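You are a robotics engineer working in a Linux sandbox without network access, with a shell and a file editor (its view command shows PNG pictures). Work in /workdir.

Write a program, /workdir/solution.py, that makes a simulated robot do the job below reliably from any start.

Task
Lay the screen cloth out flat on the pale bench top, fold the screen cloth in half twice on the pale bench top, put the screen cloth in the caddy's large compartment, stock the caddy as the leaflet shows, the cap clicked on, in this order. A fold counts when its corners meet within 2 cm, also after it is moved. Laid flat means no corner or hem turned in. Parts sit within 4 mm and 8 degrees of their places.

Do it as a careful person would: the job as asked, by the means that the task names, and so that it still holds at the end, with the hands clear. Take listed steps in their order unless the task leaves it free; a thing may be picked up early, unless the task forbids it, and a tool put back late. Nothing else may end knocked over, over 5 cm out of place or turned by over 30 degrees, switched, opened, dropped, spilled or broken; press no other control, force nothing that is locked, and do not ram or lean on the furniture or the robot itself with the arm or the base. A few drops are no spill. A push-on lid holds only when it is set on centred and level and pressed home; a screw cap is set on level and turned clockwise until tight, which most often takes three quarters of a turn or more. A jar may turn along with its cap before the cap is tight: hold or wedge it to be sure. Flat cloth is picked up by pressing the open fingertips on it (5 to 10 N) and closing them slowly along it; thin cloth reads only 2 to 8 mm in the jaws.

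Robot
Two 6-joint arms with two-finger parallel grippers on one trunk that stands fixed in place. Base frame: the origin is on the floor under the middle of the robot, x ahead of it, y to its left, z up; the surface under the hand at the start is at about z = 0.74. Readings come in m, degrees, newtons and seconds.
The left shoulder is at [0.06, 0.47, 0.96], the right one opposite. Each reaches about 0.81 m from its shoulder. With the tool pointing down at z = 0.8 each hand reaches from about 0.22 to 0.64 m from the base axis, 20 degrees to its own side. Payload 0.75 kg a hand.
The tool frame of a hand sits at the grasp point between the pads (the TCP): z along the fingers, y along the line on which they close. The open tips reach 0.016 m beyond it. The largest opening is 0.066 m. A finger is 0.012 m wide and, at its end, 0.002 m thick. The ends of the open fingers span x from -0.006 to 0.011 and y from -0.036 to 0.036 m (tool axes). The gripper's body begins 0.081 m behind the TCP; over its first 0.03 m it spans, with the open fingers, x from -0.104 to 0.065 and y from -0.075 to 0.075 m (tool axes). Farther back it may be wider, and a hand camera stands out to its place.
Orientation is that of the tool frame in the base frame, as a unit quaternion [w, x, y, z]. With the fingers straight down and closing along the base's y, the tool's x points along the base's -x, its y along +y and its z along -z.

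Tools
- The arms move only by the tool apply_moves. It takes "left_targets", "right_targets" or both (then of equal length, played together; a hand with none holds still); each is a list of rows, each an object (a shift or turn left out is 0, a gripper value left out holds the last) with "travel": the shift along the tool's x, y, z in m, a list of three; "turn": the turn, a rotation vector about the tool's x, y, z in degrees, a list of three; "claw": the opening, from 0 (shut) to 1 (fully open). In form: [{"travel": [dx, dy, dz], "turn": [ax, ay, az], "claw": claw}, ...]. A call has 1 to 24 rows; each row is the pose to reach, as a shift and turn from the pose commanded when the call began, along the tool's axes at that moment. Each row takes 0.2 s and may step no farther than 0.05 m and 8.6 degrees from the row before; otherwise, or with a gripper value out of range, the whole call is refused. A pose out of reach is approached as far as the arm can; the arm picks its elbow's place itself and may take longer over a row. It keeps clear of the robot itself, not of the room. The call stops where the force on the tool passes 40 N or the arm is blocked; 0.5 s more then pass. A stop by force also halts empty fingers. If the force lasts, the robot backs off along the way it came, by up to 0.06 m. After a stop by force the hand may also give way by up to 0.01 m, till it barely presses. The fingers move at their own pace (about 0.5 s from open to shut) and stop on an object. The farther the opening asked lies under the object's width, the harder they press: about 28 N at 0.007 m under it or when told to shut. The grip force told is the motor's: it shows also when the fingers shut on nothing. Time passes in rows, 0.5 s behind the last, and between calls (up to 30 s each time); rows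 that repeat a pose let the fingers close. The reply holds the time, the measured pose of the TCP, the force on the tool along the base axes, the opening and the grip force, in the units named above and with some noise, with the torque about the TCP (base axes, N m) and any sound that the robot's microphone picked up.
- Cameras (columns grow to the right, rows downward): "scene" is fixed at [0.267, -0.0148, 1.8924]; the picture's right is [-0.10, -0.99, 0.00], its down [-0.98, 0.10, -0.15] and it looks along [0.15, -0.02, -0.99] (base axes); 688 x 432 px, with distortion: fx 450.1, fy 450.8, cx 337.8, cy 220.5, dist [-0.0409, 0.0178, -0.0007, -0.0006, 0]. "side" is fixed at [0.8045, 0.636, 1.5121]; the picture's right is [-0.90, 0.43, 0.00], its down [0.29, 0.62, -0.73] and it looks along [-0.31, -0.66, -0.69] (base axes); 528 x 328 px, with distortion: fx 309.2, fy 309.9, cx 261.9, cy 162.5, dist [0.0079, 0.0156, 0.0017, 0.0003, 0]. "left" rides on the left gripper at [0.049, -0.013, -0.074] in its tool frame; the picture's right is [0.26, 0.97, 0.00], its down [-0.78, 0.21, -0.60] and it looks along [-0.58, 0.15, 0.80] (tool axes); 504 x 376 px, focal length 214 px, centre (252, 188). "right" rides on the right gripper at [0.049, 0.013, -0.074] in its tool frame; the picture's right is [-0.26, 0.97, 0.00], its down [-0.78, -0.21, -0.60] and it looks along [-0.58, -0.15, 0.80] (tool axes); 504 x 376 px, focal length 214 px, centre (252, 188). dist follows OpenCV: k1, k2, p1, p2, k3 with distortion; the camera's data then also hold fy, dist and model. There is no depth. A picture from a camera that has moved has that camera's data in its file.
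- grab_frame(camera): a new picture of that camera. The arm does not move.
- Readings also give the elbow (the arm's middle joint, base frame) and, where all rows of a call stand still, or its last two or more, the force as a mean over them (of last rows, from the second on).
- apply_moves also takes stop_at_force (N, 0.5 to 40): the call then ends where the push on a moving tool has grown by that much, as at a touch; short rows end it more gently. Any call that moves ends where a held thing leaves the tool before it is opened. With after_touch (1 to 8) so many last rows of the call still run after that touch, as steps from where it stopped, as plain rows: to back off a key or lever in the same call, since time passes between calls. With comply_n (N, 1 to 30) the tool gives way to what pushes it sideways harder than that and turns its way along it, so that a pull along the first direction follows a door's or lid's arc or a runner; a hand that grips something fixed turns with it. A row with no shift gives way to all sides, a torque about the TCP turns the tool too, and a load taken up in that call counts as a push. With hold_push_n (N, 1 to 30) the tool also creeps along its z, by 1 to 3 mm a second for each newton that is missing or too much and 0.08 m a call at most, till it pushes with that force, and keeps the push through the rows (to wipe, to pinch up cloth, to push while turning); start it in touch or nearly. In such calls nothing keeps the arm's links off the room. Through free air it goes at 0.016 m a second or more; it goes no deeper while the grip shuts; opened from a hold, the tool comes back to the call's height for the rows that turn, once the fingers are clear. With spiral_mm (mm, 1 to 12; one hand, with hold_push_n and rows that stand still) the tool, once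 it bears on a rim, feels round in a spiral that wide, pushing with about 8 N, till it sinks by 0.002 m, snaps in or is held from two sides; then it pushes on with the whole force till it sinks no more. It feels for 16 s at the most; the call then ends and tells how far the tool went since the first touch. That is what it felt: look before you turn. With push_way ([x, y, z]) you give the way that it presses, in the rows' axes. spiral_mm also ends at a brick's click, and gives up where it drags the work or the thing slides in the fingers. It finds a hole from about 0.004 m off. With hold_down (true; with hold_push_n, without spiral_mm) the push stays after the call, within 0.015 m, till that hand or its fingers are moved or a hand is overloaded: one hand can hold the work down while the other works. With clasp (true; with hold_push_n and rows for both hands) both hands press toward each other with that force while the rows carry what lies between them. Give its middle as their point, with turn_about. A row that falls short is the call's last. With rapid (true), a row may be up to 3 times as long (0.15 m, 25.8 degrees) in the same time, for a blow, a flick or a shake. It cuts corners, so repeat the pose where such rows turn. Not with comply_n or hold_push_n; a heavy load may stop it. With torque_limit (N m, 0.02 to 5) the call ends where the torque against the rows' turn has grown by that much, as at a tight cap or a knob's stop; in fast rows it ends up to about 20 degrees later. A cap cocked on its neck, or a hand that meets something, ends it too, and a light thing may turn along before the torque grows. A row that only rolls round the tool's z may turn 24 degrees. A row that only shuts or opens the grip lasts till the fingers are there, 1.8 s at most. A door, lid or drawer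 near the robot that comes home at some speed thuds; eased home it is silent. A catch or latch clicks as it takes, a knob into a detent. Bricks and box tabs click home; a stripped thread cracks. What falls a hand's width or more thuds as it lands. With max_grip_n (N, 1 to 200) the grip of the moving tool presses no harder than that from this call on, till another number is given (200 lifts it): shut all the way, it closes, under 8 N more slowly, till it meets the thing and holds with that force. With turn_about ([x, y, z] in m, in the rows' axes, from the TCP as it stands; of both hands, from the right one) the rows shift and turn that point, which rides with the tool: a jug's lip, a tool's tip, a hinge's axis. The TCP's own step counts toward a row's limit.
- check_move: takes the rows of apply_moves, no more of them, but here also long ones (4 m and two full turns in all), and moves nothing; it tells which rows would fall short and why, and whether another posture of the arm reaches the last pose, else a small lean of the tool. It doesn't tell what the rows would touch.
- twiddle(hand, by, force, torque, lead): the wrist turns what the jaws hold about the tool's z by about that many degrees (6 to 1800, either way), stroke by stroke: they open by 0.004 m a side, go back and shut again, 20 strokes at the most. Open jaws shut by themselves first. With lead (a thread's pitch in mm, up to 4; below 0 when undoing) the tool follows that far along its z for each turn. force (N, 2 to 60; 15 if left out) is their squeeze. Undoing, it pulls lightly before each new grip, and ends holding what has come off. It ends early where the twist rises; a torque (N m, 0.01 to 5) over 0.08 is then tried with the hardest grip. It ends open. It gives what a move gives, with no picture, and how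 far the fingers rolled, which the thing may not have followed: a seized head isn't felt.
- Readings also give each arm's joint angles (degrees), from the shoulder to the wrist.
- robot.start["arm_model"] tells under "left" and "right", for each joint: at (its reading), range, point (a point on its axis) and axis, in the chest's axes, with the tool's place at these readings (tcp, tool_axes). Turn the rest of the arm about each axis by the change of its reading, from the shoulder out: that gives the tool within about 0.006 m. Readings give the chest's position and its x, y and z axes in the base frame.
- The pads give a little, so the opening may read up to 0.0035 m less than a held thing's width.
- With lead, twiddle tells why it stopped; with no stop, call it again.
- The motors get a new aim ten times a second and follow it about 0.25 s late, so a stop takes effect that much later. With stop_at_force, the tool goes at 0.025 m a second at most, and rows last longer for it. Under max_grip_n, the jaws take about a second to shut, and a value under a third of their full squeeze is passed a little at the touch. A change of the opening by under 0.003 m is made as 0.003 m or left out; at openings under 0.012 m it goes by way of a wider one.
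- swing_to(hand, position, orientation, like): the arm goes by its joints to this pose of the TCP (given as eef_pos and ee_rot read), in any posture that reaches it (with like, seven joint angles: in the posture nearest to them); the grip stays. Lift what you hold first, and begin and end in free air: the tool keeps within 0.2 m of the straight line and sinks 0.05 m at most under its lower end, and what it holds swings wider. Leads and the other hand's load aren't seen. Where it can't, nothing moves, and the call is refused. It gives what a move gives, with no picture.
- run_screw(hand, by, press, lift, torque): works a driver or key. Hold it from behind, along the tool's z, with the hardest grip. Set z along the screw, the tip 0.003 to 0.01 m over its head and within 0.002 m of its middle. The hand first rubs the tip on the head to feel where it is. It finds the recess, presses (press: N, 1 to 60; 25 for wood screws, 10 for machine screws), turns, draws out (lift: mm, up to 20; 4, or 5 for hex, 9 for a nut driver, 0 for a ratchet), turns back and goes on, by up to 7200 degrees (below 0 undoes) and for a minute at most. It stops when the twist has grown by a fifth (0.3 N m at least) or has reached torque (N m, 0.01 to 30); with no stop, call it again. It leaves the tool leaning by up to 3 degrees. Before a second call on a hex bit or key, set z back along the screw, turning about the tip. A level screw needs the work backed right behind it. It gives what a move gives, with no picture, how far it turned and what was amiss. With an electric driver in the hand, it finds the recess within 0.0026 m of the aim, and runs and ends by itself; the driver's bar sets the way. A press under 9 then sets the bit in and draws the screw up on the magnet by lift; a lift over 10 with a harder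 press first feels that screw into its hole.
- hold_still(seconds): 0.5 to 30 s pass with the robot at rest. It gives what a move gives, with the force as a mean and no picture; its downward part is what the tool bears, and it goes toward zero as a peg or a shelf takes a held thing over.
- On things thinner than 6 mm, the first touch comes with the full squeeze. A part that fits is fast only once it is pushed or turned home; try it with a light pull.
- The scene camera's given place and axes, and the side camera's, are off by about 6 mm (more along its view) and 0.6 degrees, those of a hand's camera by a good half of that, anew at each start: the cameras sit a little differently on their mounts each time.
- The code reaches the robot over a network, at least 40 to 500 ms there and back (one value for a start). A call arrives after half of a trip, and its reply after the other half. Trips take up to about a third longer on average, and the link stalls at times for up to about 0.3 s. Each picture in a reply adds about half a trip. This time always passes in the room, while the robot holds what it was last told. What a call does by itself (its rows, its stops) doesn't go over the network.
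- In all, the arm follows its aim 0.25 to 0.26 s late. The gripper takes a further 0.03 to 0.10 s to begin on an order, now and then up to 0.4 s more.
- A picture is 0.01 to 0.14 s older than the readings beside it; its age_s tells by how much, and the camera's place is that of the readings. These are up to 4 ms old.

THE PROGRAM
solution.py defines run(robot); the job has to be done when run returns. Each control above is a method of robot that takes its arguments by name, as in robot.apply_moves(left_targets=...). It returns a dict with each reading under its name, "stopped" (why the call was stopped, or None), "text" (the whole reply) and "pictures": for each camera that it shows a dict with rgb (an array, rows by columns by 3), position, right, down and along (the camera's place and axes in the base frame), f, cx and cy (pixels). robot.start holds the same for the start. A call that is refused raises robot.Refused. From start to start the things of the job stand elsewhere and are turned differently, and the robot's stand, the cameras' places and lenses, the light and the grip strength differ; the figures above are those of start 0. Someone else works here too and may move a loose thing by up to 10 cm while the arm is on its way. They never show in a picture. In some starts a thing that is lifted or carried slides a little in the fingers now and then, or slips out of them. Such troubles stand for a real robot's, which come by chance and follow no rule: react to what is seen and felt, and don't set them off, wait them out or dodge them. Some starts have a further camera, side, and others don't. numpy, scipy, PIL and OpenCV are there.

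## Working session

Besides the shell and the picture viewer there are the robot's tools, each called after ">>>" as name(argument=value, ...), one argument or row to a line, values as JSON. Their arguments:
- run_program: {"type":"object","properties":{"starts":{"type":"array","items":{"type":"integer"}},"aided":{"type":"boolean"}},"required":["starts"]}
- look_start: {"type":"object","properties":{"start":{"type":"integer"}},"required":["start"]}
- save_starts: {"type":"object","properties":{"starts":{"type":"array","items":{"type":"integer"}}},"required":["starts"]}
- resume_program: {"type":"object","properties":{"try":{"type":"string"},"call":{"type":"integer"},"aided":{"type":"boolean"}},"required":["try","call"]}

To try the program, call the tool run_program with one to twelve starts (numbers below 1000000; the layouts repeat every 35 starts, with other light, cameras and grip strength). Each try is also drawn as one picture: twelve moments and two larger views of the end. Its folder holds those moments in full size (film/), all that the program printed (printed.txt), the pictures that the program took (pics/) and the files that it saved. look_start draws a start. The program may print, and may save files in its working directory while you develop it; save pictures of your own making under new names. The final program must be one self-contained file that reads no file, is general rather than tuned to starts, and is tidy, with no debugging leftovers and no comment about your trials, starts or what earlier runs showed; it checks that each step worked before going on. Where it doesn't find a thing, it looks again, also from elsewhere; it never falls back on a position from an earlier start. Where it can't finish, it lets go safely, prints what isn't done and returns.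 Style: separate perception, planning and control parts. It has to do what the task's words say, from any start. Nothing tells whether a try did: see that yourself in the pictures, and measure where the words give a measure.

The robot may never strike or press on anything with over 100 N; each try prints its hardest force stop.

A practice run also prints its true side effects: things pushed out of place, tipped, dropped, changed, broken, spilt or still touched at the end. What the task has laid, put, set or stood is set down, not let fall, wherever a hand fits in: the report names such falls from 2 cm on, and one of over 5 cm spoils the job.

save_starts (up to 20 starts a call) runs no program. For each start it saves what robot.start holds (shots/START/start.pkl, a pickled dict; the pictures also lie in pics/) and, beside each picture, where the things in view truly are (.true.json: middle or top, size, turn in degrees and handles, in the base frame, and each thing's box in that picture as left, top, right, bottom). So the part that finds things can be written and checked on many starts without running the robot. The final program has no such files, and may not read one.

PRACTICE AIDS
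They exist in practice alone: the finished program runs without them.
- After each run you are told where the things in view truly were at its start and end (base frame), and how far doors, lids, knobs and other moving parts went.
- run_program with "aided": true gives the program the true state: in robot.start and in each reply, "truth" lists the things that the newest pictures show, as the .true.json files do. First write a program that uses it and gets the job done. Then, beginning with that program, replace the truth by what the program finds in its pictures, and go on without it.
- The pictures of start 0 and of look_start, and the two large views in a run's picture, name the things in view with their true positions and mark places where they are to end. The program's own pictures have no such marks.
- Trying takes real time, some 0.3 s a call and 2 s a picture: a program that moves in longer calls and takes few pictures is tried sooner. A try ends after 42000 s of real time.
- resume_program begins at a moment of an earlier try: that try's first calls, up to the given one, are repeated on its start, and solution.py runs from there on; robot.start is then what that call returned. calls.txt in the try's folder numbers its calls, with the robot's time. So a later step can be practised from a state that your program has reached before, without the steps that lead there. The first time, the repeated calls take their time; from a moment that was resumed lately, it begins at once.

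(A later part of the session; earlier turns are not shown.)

View /workdir/view/a.png

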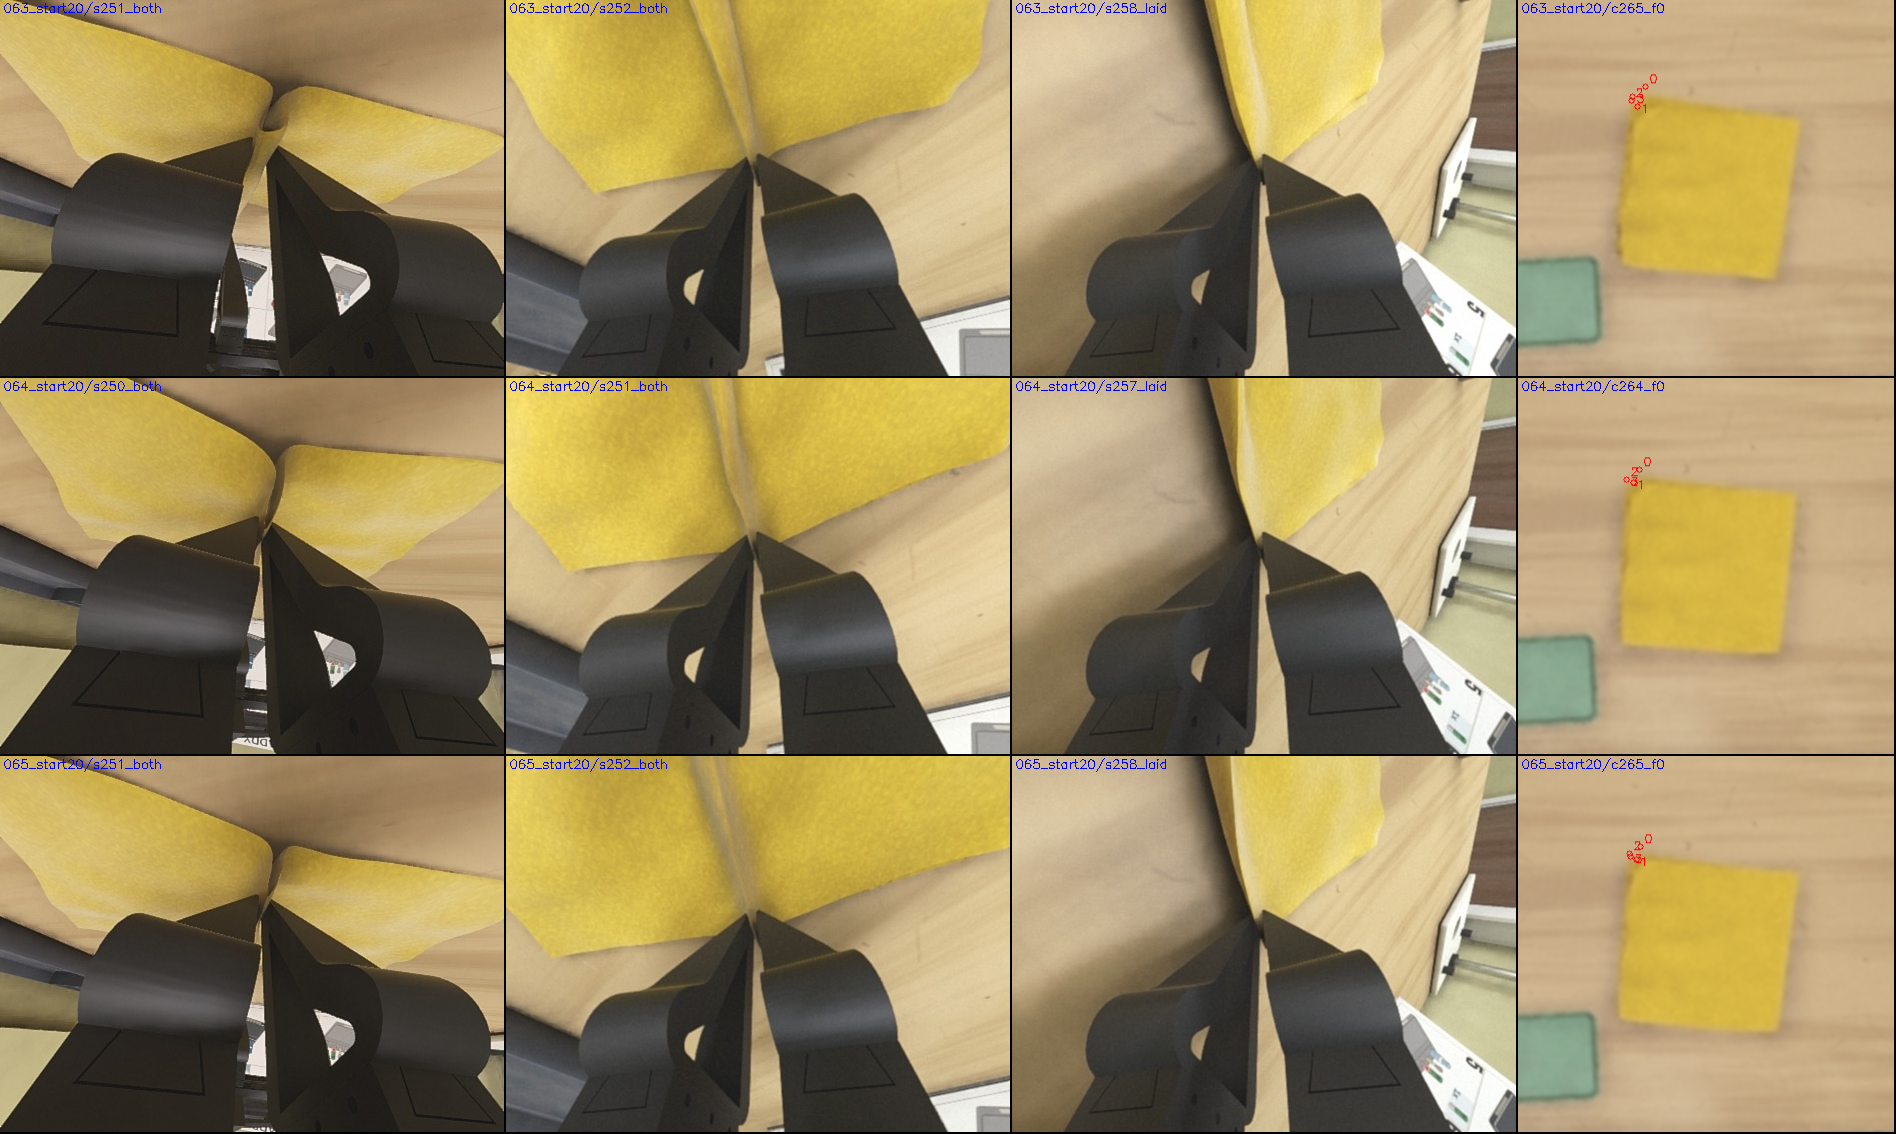

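```bash
cd /workdir; wc -l src/*.py; cat src/34_plan_folds.py src/64_fold_jobs.py
```

```text
    27 src/00_head.py
   289 src/10_geometry.py
    76 src/20_percept_base.py
   197 src/21_calibration.py
   171 src/22_cloth_view.py
   339 src/23_things_view.py
   150 src/24_bench.py
    84 src/30_plan_base.py
   214 src/31_plan_hands.py
   209 src/32_plan_parts.py
   245 src/33_plan_cloth.py
    93 src/34_plan_folds.py
   268 src/50_control.py
   167 src/51_cloth_skills.py
   217 src/52_part_skills.py
    35 src/60_setup.py
   168 src/62_part_jobs.py
   164 src/63_cloth_jobs.py
    72 src/64_fold_jobs.py
    42 src/70_run.py
  3227 total


# ======================================================================================
# Planning: folding the cloth and taking it to the caddy
#
# For each fold both hands lift the cloth by the ends of the line on which it is to
# fold, so that the halves hang side by side, and lay it down trailing.
# ======================================================================================

TUNE.update(drag=0.015, o1=0.04, way1=155, way2=-100, first=0.016, ridge=0.008, drag2=0.025, last=0.021, lin=0.025, wider=0.0)
FOLD_HANG, SPINE_HANG = 0.129, 0.122          # how far the cloth hangs below the fingertips in the first and the second fold
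SPINE_LIFT = 0.02
SCOOP_WIDTHS = np.linspace(0.05, 0, 11)


def ways_about(best, ways):
    return {way: ((way - best) / 18) ** 2 for way in ways}


def plan_hang_and_lay(errors, bench, grips, lifted, trail, tilts=(0, 0)):
    """Paths that raise the cloth by two pinches, lifted so high already, and lay it down on a trail; and their heading."""
    key, twists = bar_between(grips, lifted)
    top = np.r_[key[:2], BENCH_Z + trail.steps[0][1] + 0.033, key[3], key[4] + TUNE['wider']]
    rising = bar_paths(errors, [key, top], twists, tilts)
    if paths_clear(rising, bench.solids()) and (lay := plan_bar_lay(errors, bench, top, twists, trail, tilts)):
        return {side: rising[side] + lay[0][side] for side in SIDES}, lay[1]
    return None


def plan_first_fold(errors, bench):
    """Pinches at the two ends of a middle line of the flat cloth, paths that lay it down doubled, and their heading.
    It is laid aslant, so that both hands can get at the line of the second fold."""
    frame, options = bench.cloth.frame(), []
    middles = (frame + np.roll(frame, 1, 0)) / 2
    for ends in middles[[[0, 2], [2, 0], [1, 3], [3, 1]]]:
        along = unit(ends[1] - ends[0])
        spots = [Spot(end + 0.014 * way, heading(along), 0, TUNE['o1']) for end, way in zip(ends, (along, -along))]
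        options += itertools.islice(pinch_pairs(errors, spots, bench.solids()), 4)
    trail = Trail(paying_out(FOLD_HANG, 0.01, TUNE['drag']), sheet_shape(HEM_GAP, 0.14, 0.025),
                  ways_about(TUNE['way1'], range(135, 181, 9)), (0.33, -0.08))
    for grips in sorted(options, key=lambda grips: sum(grip.cost for grip in grips.values())):
        if lay := plan_hang_and_lay(errors, bench, grips, 0.035, trail):
            return grips, *lay
    return None


def spine_grips(errors, bench, ends):
    """The ways to hold a ridge by its ends, the first with the left hand, which leans away to make room; best first."""
    yaw, solids = heading(ends[1] - ends[0]), bench.solids()
    for left, roll, right in sorted(itertools.product(range(27, 46, 3), (0, 8, 16, 24), range(-12, 21, 4)), key=lambda angles: np.abs(angles) @ [1, 2, 0.7]):
        grips = {"left": Pinch(ends[0], yaw, left, PINCH_OPENING, roll=roll), "right": Pinch(ends[1], yaw, right, PINCH_OPENING)}
        holding = grips["right"].above(SPINE_LIFT)
        if (all(grip.possible(errors[side], solids) for side, grip in grips.items())
                and paths_apart({"left": [grips["left"].above(height) for height in (0, 0.03, 0.07, 0.11)], "right": [holding]}) > 0.012
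                and transit({"left": stowed("left"), "right": holding}, {"left": grips["left"].hovering(errors["left"])}, 0.25)):
            yield grips


def plan_second_fold(errors, bench):
    """The right hand's grips from the middle of the first fold to the middle of the open side, the left hand's grip
    by the first fold, paths that lay the cloth down with its spine towards the caddy, and their heading."""
    closed, opposite = (bench.cloth.side_facing(sign * bench.fold_faces)[0] for sign in (1, -1))
    inward = unit(opposite - closed)
    places = np.linspace(closed + TUNE['first'] * inward, opposite - TUNE['last'] * inward, 5)
    trail = Trail(paying_out(SPINE_HANG, 0.01, TUNE['drag2']), sheet_shape(0.125, 0.135),
                  ways_about(TUNE['way2'], range(-131, -90, 8)), (bench.corner[0] + 0.18, -0.08))
    for grips in itertools.islice(spine_grips(errors, bench, (closed + TUNE['lin'] * inward, places[-1])), 0, 12, 3):
        if lay := plan_hang_and_lay(errors, bench, grips, SPINE_LIFT, trail, [grip.tilt for grip in grips.values()]):
            log('F2 plan', mm(closed), round(heading(inward)), [g.tilt for g in grips.values()], [mm(p[-1].tip[:2]) for p in lay[0].values()], lay[1], [round(float(p[-1].axes[2, 1]), 2) for p in lay[0].values()])  #D
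            return [replace(grips["right"], place=place) for place in places], grips["left"], *lay
    return None


def slanted(place, height, way, roll):
    """The key for a hand that draws the cloth towards the heading way, rolled so that its fingers point back along it."""
    return [*place, BENCH_Z + height, way + 90, 0, -roll]


def plan_carry(errors, bench):
    """The poses in which the closing fingers take the middle of the spine, the lower one sliding under it, and a path
    that draws the cloth over the caddy's wall into the compartment. It never hangs free, so its layers stay as they lie."""
    middle, inward = bench.cloth.side_facing(bench.fold_faces)
    spine, way, box = middle - bench.cloth.depth(middle)[0] * inward, heading(-inward), bench.compartment()
    for roll in (45, 40, 35, 30, 25):
        closing = [slanted(spine + (0.024 - out) * inward, max(0.003 + up, 0.007), way, roll)
                   for out, up in np.outer(SCOOP_WIDTHS / 2, direction(roll))]
        keys = [slanted(box.place((0, across)), height, box.yaw - 90, min(roll, most))
                for across, height, most in ((0.11, 0.06, 45), (-0.03, 0.055, 45), (-0.058, 0.02, 32))]
        paths = [hand_path(errors, rows) for rows in (closing, filled_in([closing[-1], slanted(spine, 0.05, way, roll), *keys]))]
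        if all(paths_clear({errors.side: path}, bench.solids(), 0.002) for path in paths):
            log('carry plan', mm(spine), round(way), roll)  #D
            return paths
    return None


# ======================================================================================
# The job: folding the cloth and putting it in the caddy
# ======================================================================================

def fold_once(rig, bench):
    grips, paths, way = needed(plan_first_fold(rig.errors, bench))
    pinch(rig, grips)
    follow(rig, paths)
    release(rig, SIDES)
    bench.fold_faces = direction(way)


def fold_again(rig, bench):
    steps, grip, paths, way = needed(plan_second_fold(rig.errors, bench))
    crease(rig, "right", steps)
    film(rig, "creased", ["scene", "side"])  #D
    rig.travel({"left": grip.hovering(rig.errors["left"])}, openings={"left": grip.opening})
    rig.move("left", grip.above(0.035))
    take_ridge(rig, "left", grip)
    film(rig, "both", ["left", "side"])  #D
    follow(rig, paths)
    film(rig, "laid", ["side"])  #D
    release(rig, SIDES)
    bench.fold_faces = direction(way)


def put_in_caddy(rig, bench):
    closing, path = needed(plan_carry(rig.errors["right"], bench))
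    scoop(rig, "right", closing)
    follow(rig, {"right": path})
    slip_out(rig, "right")
    bench.fold_faces = direction(bench.caddy.yaw - 90)


def lies_in_caddy(bench):
    return lies_folded(bench.cloth, 2) and bench.compartment().beside(bench.cloth.points).max() < 0.004


CLOTH_STEPS = [     # what is to be done, how, and what shows that it is done
    ("lay the cloth out flat", lay_flat, lambda bench: lies_flat(bench.cloth)),
    ("fold it in half", fold_once, lambda bench: lies_folded(bench.cloth, 1)),
    ("fold it in half again", fold_again, lambda bench: lies_folded(bench.cloth, 2) and lies_clear(bench)),
    ("put it in the caddy", put_in_caddy, lies_in_caddy)]


def put_cloth_away(rig, bench, done):
    """Go through the steps on the cloth, noting them in a list. A step that fails is tried again
    if the cloth still lies as before; otherwise the work on the cloth begins anew."""
    look_at_cloth(rig, bench)
    failures = in_a_row = 0
    while len(done) < len(CLOTH_STEPS):
        name, step, shows = CLOTH_STEPS[len(done)]
        try:
            step(rig, bench)
            look_at_cloth(rig, bench)
            log('STEP', name, shows(bench), mm(bench.cloth.box()))  #D
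            if not shows(bench):
                raise Mishap("the cloth does not lie as it should")
            done.append(name)
            in_a_row = 0
            stage_hook(rig, bench, len(done))  #D
        except Mishap as mishap:
            log('MISHAP', name, mishap)  #D
            put_down_anyhow(rig, bench)
            look_at_cloth(rig, bench)
            failures, in_a_row = failures + 1, in_a_row + 1
            if failures > 9:
                raise Trouble(mishap)
            if done and (in_a_row > 2 or not CLOTH_STEPS[len(done) - 1][2](bench)):
                done.clear()
```

```bash
cd /workdir; cat dev/t11.py dev/var.py; cat src/51_cloth_skills.py
```

```text
import re
RUN,START=(lambda m:(int(m[1]),int(m[2])) if m else (56,20))(re.search(r'(\d+)_start(\d+)',os.getcwd()))
BASE=dict(n=5,z=0.016,H=0.036,rest=0.02,op=0.035,o0=0.05,zl=0.012,last=0.021,lays=[45],carry=False,H0=0.02)
VAR={56:dict(lays=[45,0,45],carry=True),57:dict(z=0.016,H=0.024,rest=0.024),58:dict(n=3,z=0.012,H=0.045,rest=0.025),59:dict(z=0.022,H=0.045,rest=0.026)}
exec(open('/workdir/dev/var.py').read())
V={**BASE,**VAR.get(RUN,{})}; TUNE.update({k:v for k,v in V.items() if k in TUNE})
ORDER=[None]; REF=[None]
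def peek(rig):
    rig.robot.grab_frame(camera='right'); return tc()*1000
I=lambda a:np.round(a).astype(int)
def trace(rig,tag,way=None):
    C=peek(rig); order=ORDER[0]; way=REF[0] if way is None else way
    tip=rig.arms['right'].pose.tip*1000; b=-direction(way); rt=np.array([b[1],-b[0]]); u=(C[order,:2]-tip[:2])@b
    log('TR',tag,'u',I(u),'v',I((C[order,:2]-tip[:2])@rt),'z',I(C[order,2]-740),'tipz %.0f'%(tip[2]-740),'max %.0f'%length(C[:,None]-C[None]).max(),'top %.0f'%(1000*TRUTH['screen cloth']['top_z']-740),
        'gath o %.0f i %.0f'%(147-(u[3]-u[0])/2,147-(u[2]-u[1])/2),'w',[rig.arms[s].width for s in SIDES])
def bar_way(rig): return heading(rig.arms['right'].pose.tip-rig.arms['left'].pose.tip)-90
def regrip(rig,side,grip,z,H,rest,tag):
    rig.move(side,grip.above(z+grip.opening/2*np.sin(np.radians(grip.roll))),speed=0.06)
    if V.get('tr',1) and side=='right': trace(rig,tag+' over')
    close_slowly(rig,{side:grip})
    if V.get('tr',1): trace(rig,tag+' shut')
    if H>z: rig.move(side,grip.above(H),grip.above(rest),speed=0.08)
    if V.get('tr',1): trace(rig,tag+' lift')
def rolled(errors,path,way,most):
    share=lambda p:np.clip((BENCH_Z+0.10-p.tip[2])/0.08,0,1)
    return [Pose.with_tip(p.tip,turn_matrix(np.radians(most*share(p))*np.r_[direction(way+90),0])@p.axes) for p in path]
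def best_rolled(errors,paths,way,most,solids):
    out=dict(paths); got={}
    for s in SIDES[::-1]:
        for r in range(most,0,-5):
            p=rolled(errors[s],paths[s],way,r)
            if all(reach_left(errors[s],q)>1 for q in p+[p[-1].shifted(-0.05*p[-1].axes[:,2])]) and paths_clear({**out,s:p},solids): out[s]=p; got[s]=r; break
    log('rolls',got); return out
def convex(hang,end=0.012): return [(hang+0.095,hang+0.012),(hang+0.03,hang-0.018),(0.088,hang-0.034),(0.042,0.058),(0,end)]
_po=paying_out
def paying_out(hang,end=0.008,drag=0.0): return convex(hang) if hang==SPINE_HANG and V.get('convex',1) else _po(hang,end,drag)
def slip_both(rig):
    rig.grip({s:LET_GO for s in SIDES},rows=2)
    rig.glide({s:rig.arms[s].goal.shifted(-0.05*rig.arms[s].goal.axes[:,2]) for s in SIDES},speed=0.12)
def second(rig,bench):
    steps,grip,paths,way=needed(plan_second_fold(rig.errors,bench))
    inward=direction(steps[0].yaw); REF[0]=steps[0].yaw-90
    steps=[replace(steps[0],place=p,opening=V['op']) for p in np.linspace(steps[0].place,steps[-1].place,V['n'])]
    C=tc(); r=np.argsort(C[:,:2]@direction(REF[0])); R=sorted(r[2:],key=lambda i:C[i,2]); L=sorted(r[:2],key=lambda i:C[i,2]); ORDER[0]=V.get('order') or [R[1],R[0],L[0],L[1]]; log('order',ORDER[0])
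    pinch(rig,{'right':replace(steps[0],opening=V['o0'])},4.0,V['H0']); trace(rig,'g0')
    if V['H0']>V['rest']+0.004: rig.move('right',steps[0].above(V['rest']),speed=0.08)
    prog=[(g,V.get('zm',V['z']),V['H'],V['rest']) for g in steps[1:-1]]+[(steps[-1],*q) for q in V['ends']]
    for k,(g,*q) in enumerate(prog):
        rig.grip({'right':g.opening}); regrip(rig,'right',g,*q,'g%d'%(k+1)); trace(rig,'g%d'%(k+1))
    rig.travel({"left": grip.hovering(rig.errors["left"])}, openings={"left": grip.opening}); rig.move("left", grip.above(0.055))
    for q in V['lends']:
        if rig.arms['left'].opening<0.01: rig.grip({'left':grip.opening})
        regrip(rig,'left',grip,*q,'left')
    trace(rig,'both'); shot(rig.look('left'),'both'); shot(rig.look('right'),'both')
    z=[p.tip[2] for p in paths['left']]; k=int(np.argmax(np.array(z)>max(z)-1e-4))+1
    follow(rig,{s:p[:k]+p[k-1:k]*2 for s,p in paths.items()}); trace(rig,'hang',bar_way(rig)); FILM.append('hang'); film(rig,'hang',['side'])
    for j,roll in enumerate(V['lays']):
        if j: follow(rig,{s:p[::-1]+p[:1]*2 for s,p in lay.items()}); trace(rig,'hang',bar_way(rig))
        lay=best_rolled(rig.errors,{s:p[k:] for s,p in paths.items()},way,roll,bench.solids())
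        follow(rig,lay); trace(rig,'laid %d'%roll,bar_way(rig))
    shot(rig.look('right'),'laid')
    slip_both(rig); bench.fold_faces=direction(way); look_at_cloth(rig,bench); layers(bench,ORDER[0])
    if V['carry']: put_in_caddy(rig,bench); look_at_cloth(rig,bench); layers(bench,ORDER[0])
def run(robot):
    import glob
    rig=begin(robot,glob.glob('/workdir/runs/055_start%d/st2_*.pkl'%START)[0][14:])
    try:
        log(RUN,START,VAR.get(RUN)); bench=Bench(rig.look('scene',2)); bench.fold_faces=rig.extra['faces']; second(rig,bench)
    except Exception: log(traceback.format_exc())
    log('real',time.time()-T0)
BASE.update(tr=0,last=0.014,lin=0.02,wider=0.004,ends=[(0.016,0.026,0.026),(0.028,0,0)],lends=[(0.02,0,0)])
VAR.update({63:dict(),
64:dict(ends=[(0.022,0,0)],lends=[(0.012,0.026,0.026),(0.028,0,0)]),
65:dict(n=6,zm=0.012,H=0.02,rest=0.02,op=0.026,ends=[(0.014,0,0)],lends=[(0.016,0,0)]),
})


# ======================================================================================
# Control: pinching, stretching and laying the cloth
# ======================================================================================

CLOTH_HELD = 0.0009               # shut fingers read less than this when they are empty
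FOUR_LAYERS = 0.0024              # and more than this with a ridge of the doubled cloth between them
LET_GO = 0.032                    # at a smaller opening the cloth clings to the fingers


def follow(rig, paths, **options):
    """Follow paths with hands that hold the cloth."""
    stopped = rig.play(paths, **options)["stopped"]
    if stopped or any(rig.arms[side].width < CLOTH_HELD for side in paths):
        raise Mishap(f"the cloth is not in the fingers, or the hand was stopped: {stopped}")


def close_slowly(rig, grips):
    """Shut the fingers over rows that all but stand still, so that they move at the rows' pace."""
    rows = max(8, round(max(grip.opening for grip in grips.values()) / 0.0055))
    rig.play({side: [rig.arms[side].goal.shifted(UP * 0.0002 * (row % 2)) for row in range(rows + 3)] for side in grips},
             {side: np.linspace(grip.opening, 0, rows + 1)[1:] for side, grip in grips.items()})


def check_hold(rig, sides, least=CLOTH_HELD):
    log('hold', [rig.arms[side].width for side in sides])  #D
    if any(rig.arms[side].width < least for side in sides):
        raise Mishap("the fingers have not caught the cloth")


def bear_down(rig, sides, force):
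    """Let the hands creep down till they press on the bench with that force."""
    return rig.play({side: [rig.arms[side].goal] * 5 for side in sides}, hold_push_n=force)


def lift_off(rig, sides, height=0.035, opening=None):
    """Lift the hands from the bench; having crept, they need their commanded poses made known again."""
    goals = {side: rig.arms[side].goal.shifted(UP * height) for side in sides}
    rig.play({side: straight(rig.arms[side].goal, goal.shifted(-UP * 0.01), count=3) for side, goal in goals.items()},
             opening and {side: opening for side in sides})
    for side, goal in goals.items():
        rig.swing(side, goal)


def come_down(rig, grips, heights=(0.012, 0.007, 0.003, 0.001)):
    """Bring the hands over the places of some pinches, and down till they all but touch."""
    rig.travel({side: grip.hovering(rig.arms[side].errors) for side, grip in grips.items()}, openings={side: grip.opening for side, grip in grips.items()})
    stopped = rig.glide({side: grip.above(0.018) for side, grip in grips.items()}, 0.2, max_grip_n=200)["stopped"]
    if stopped or any(length(rig.arms[side].pose.tip - rig.arms[side].goal.tip) > 0.012 for side in grips):
        raise Mishap("a hand met something on its way to the cloth")
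    rig.play({side: [grip.above(height) for height in heights] for side, grip in grips.items()})


def pinch(rig, grips, force=6.0, lift=0.035):
    """Press the open fingertips on the cloth, close them slowly, and lift a little.
    A hand that has missed the cloth before may have touched it with one finger only: it is rolled a little, each way in turn."""
    come_down(rig, {side: replace(grip, roll=(0, 2.5, -2.5)[rig.arms[side].misses % 3]) for side, grip in grips.items()})
    bear_down(rig, grips, force + 3 * any(rig.arms[side].misses for side in grips))
    close_slowly(rig, grips)
    log('pinched', {side: (mm(grip.place), round(grip.yaw), grip.tilt, rig.arms[side].width, mm(rig.arms[side].pose.tip - grip.above(0).tip), round(float(rig.arms[side].force[2])), rig.arms[side].misses) for side, grip in grips.items()})  #D
    arms = [rig.arms[side] for side in grips]
    for arm in arms:
        arm.misses = arm.misses + 1 if arm.width < CLOTH_HELD else 0
    if any(arm.misses for arm in arms):
        lift_off(rig, grips, lift, LET_GO)
        raise Mishap("the fingers have not caught the cloth")
    lift_off(rig, grips, lift)
    check_hold(rig, grips)


def take_ridge(rig, side, grip):
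    """Close the fingers, which are over it already, on a ridge that stands up from the cloth, and lift it a little."""
    rig.move(side, grip.above(TUNE['ridge'] + grip.opening / 2 * np.sin(np.radians(grip.roll))), speed=0.06)
    close_slowly(rig, {side: grip})
    rig.move(side, grip.above(SPINE_LIFT), speed=0.06)
    log('ridge', side, rig.arms[side].width, mm(rig.arms[side].pose.tip - rig.arms[side].goal.tip))  #D


def crease(rig, side, grips):
    """Pinch the doubled cloth at its fold, where both layers rise, and work that ridge across it grip by grip.
    If the first pinch has the upper layer only, it is made again nearer to the fold."""
    pinch(rig, {side: replace(grips[0], opening=0.05)}, 4.0, SPINE_LIFT)
    again = [replace(grips[0], place=grips[0].place - 0.008 * direction(grips[0].yaw))] * (rig.arms[side].width < FOUR_LAYERS)
    for grip in again + grips[1:]:
        rig.grip({side: grip.opening})
        take_ridge(rig, side, grip)
        check_hold(rig, [side], FOUR_LAYERS)


def scoop(rig, side, poses):
    """Take the folded cloth by its spine with a slanted hand, going through these poses as the fingers close."""
    rig.travel({side: poses[0].shifted(UP * 0.14)}, openings={side: SCOOP_WIDTHS[0]})
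    rig.move(side, poses[0].shifted(UP * 0.017))
    rig.play({side: [poses[0].shifted(UP * height) for height in (0.009, 0.004, 0.001, 0)] + poses + poses[-1:] * 2},
             {side: np.r_[[SCOOP_WIDTHS[0]] * 4, SCOOP_WIDTHS]})
    check_hold(rig, [side], FOUR_LAYERS)


def stretch(rig, key, twists):
    """Draw the hands apart till the cloth between them is taut; give the bar's key then."""
    gap = lambda: length(rig.arms["left"].pose.tip - rig.arms["right"].pose.tip)
    while key[4] < 0.42:
        wider = key + [0, 0, 0, 0, 0.014]
        paths = bar_paths(rig.errors, [key, wider], twists)
        if paths is None:
            break
        follow(rig, paths)
        key = wider
        if key[4] - gap() > 0.006:
            break
    log('taut', mm(gap()), mm(key[4]), [rig.arms[side].width for side in SIDES])  #D
    return np.r_[key[:4], gap() - TUNE['slack']]


def sweep(rig, goals, opening=0.0):
    """Press the fingertips down and take them along the bench to their goals, opening evenly on the way; then lift them."""
    shares = np.r_[[0.0] * 5, eased(12), 1.0]
    rig.play({side: [rig.arms[side].goal] * 5 + straight(rig.arms[side].goal, goal, count=12) for side, goal in goals.items()},
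             {side: rig.arms[side].opening * (1 - shares) + opening * shares for side in goals}, hold_push_n=TUNE['press'])
    log('swept', {s: (a.width, mm(a.goal.tip[:2]), mm(a.pose.tip - a.goal.tip), a.force.round().tolist()) for s, a in rig.arms.items() if s in goals})  #D
    film(rig, 'swept', goals)  #D
    lift_off(rig, goals)


def draw_along(rig, presses, shifts):
    """Press on the cloth at two places and shift them: apart, to take out the pleats between, or both the same way."""
    come_down(rig, presses)
    sweep(rig, {side: rig.arms[side].goal.shifted(np.r_[shift, 0]) for side, shift in shifts.items()})


def stroke(rig, side, start, end):
    come_down(rig, {side: start})
    film(rig, 'stroke', [side])  #D
    sweep(rig, {side: end.above(0.001)}, end.opening)


def release(rig, sides):
    """Let go of the cloth and lift the hands clear of it; give the places where they were."""
    places = np.array([rig.arms[side].pose.tip[:2] for side in sides])
    if any(rig.arms[side].opening < LET_GO for side in sides):
        rig.grip({side: LET_GO for side in sides}, rows=2)
    rig.glide({side: rig.arms[side].goal.shifted(UP * 0.05) for side in sides}, speed=0.12)
    return places


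def slip_out(rig, side):
    """Let go with a slanted hand: draw the lower finger out from under the cloth before lifting."""
    rig.grip({side: LET_GO}, rows=2)
    out = rig.arms[side].goal.shifted(-0.05 * rig.arms[side].goal.axes[:, 2])
    rig.move(side, out, out.shifted(UP * (SAFE_Z - out.tip[2])))


def put_down_anyhow(rig, bench):
    """After a mishap, lower whatever of the cloth is still held on to the bench and let go."""
    for side in SIDES:
        if not rig.arms[side].in_step:
            rig.resume(side)
    held = [side for side in SIDES if rig.arms[side].opening < 0.01 and rig.arms[side].width > CLOTH_HELD]
    if len(held) == 1 and rig.arms[held[0]].pose.tip[2] > SAFE_Z:
        arm = rig.arms[held[0]]
        rig.stow(*(side for side in SIDES if side not in held))
        rig.travel({arm.side: over_work_area(arm.errors, bench, arm.pose.tip[2])})
        rig.move(arm.side, over_work_area(arm.errors, bench, BENCH_Z + 0.05))
    elif held:
        rig.glide({side: rig.arms[side].goal.shifted(UP * min(BENCH_Z + 0.05 - rig.arms[side].goal.tip[2], 0)) for side in held})
    rig.grip({side: 0.05 for side in SIDES}, rows=2)
```

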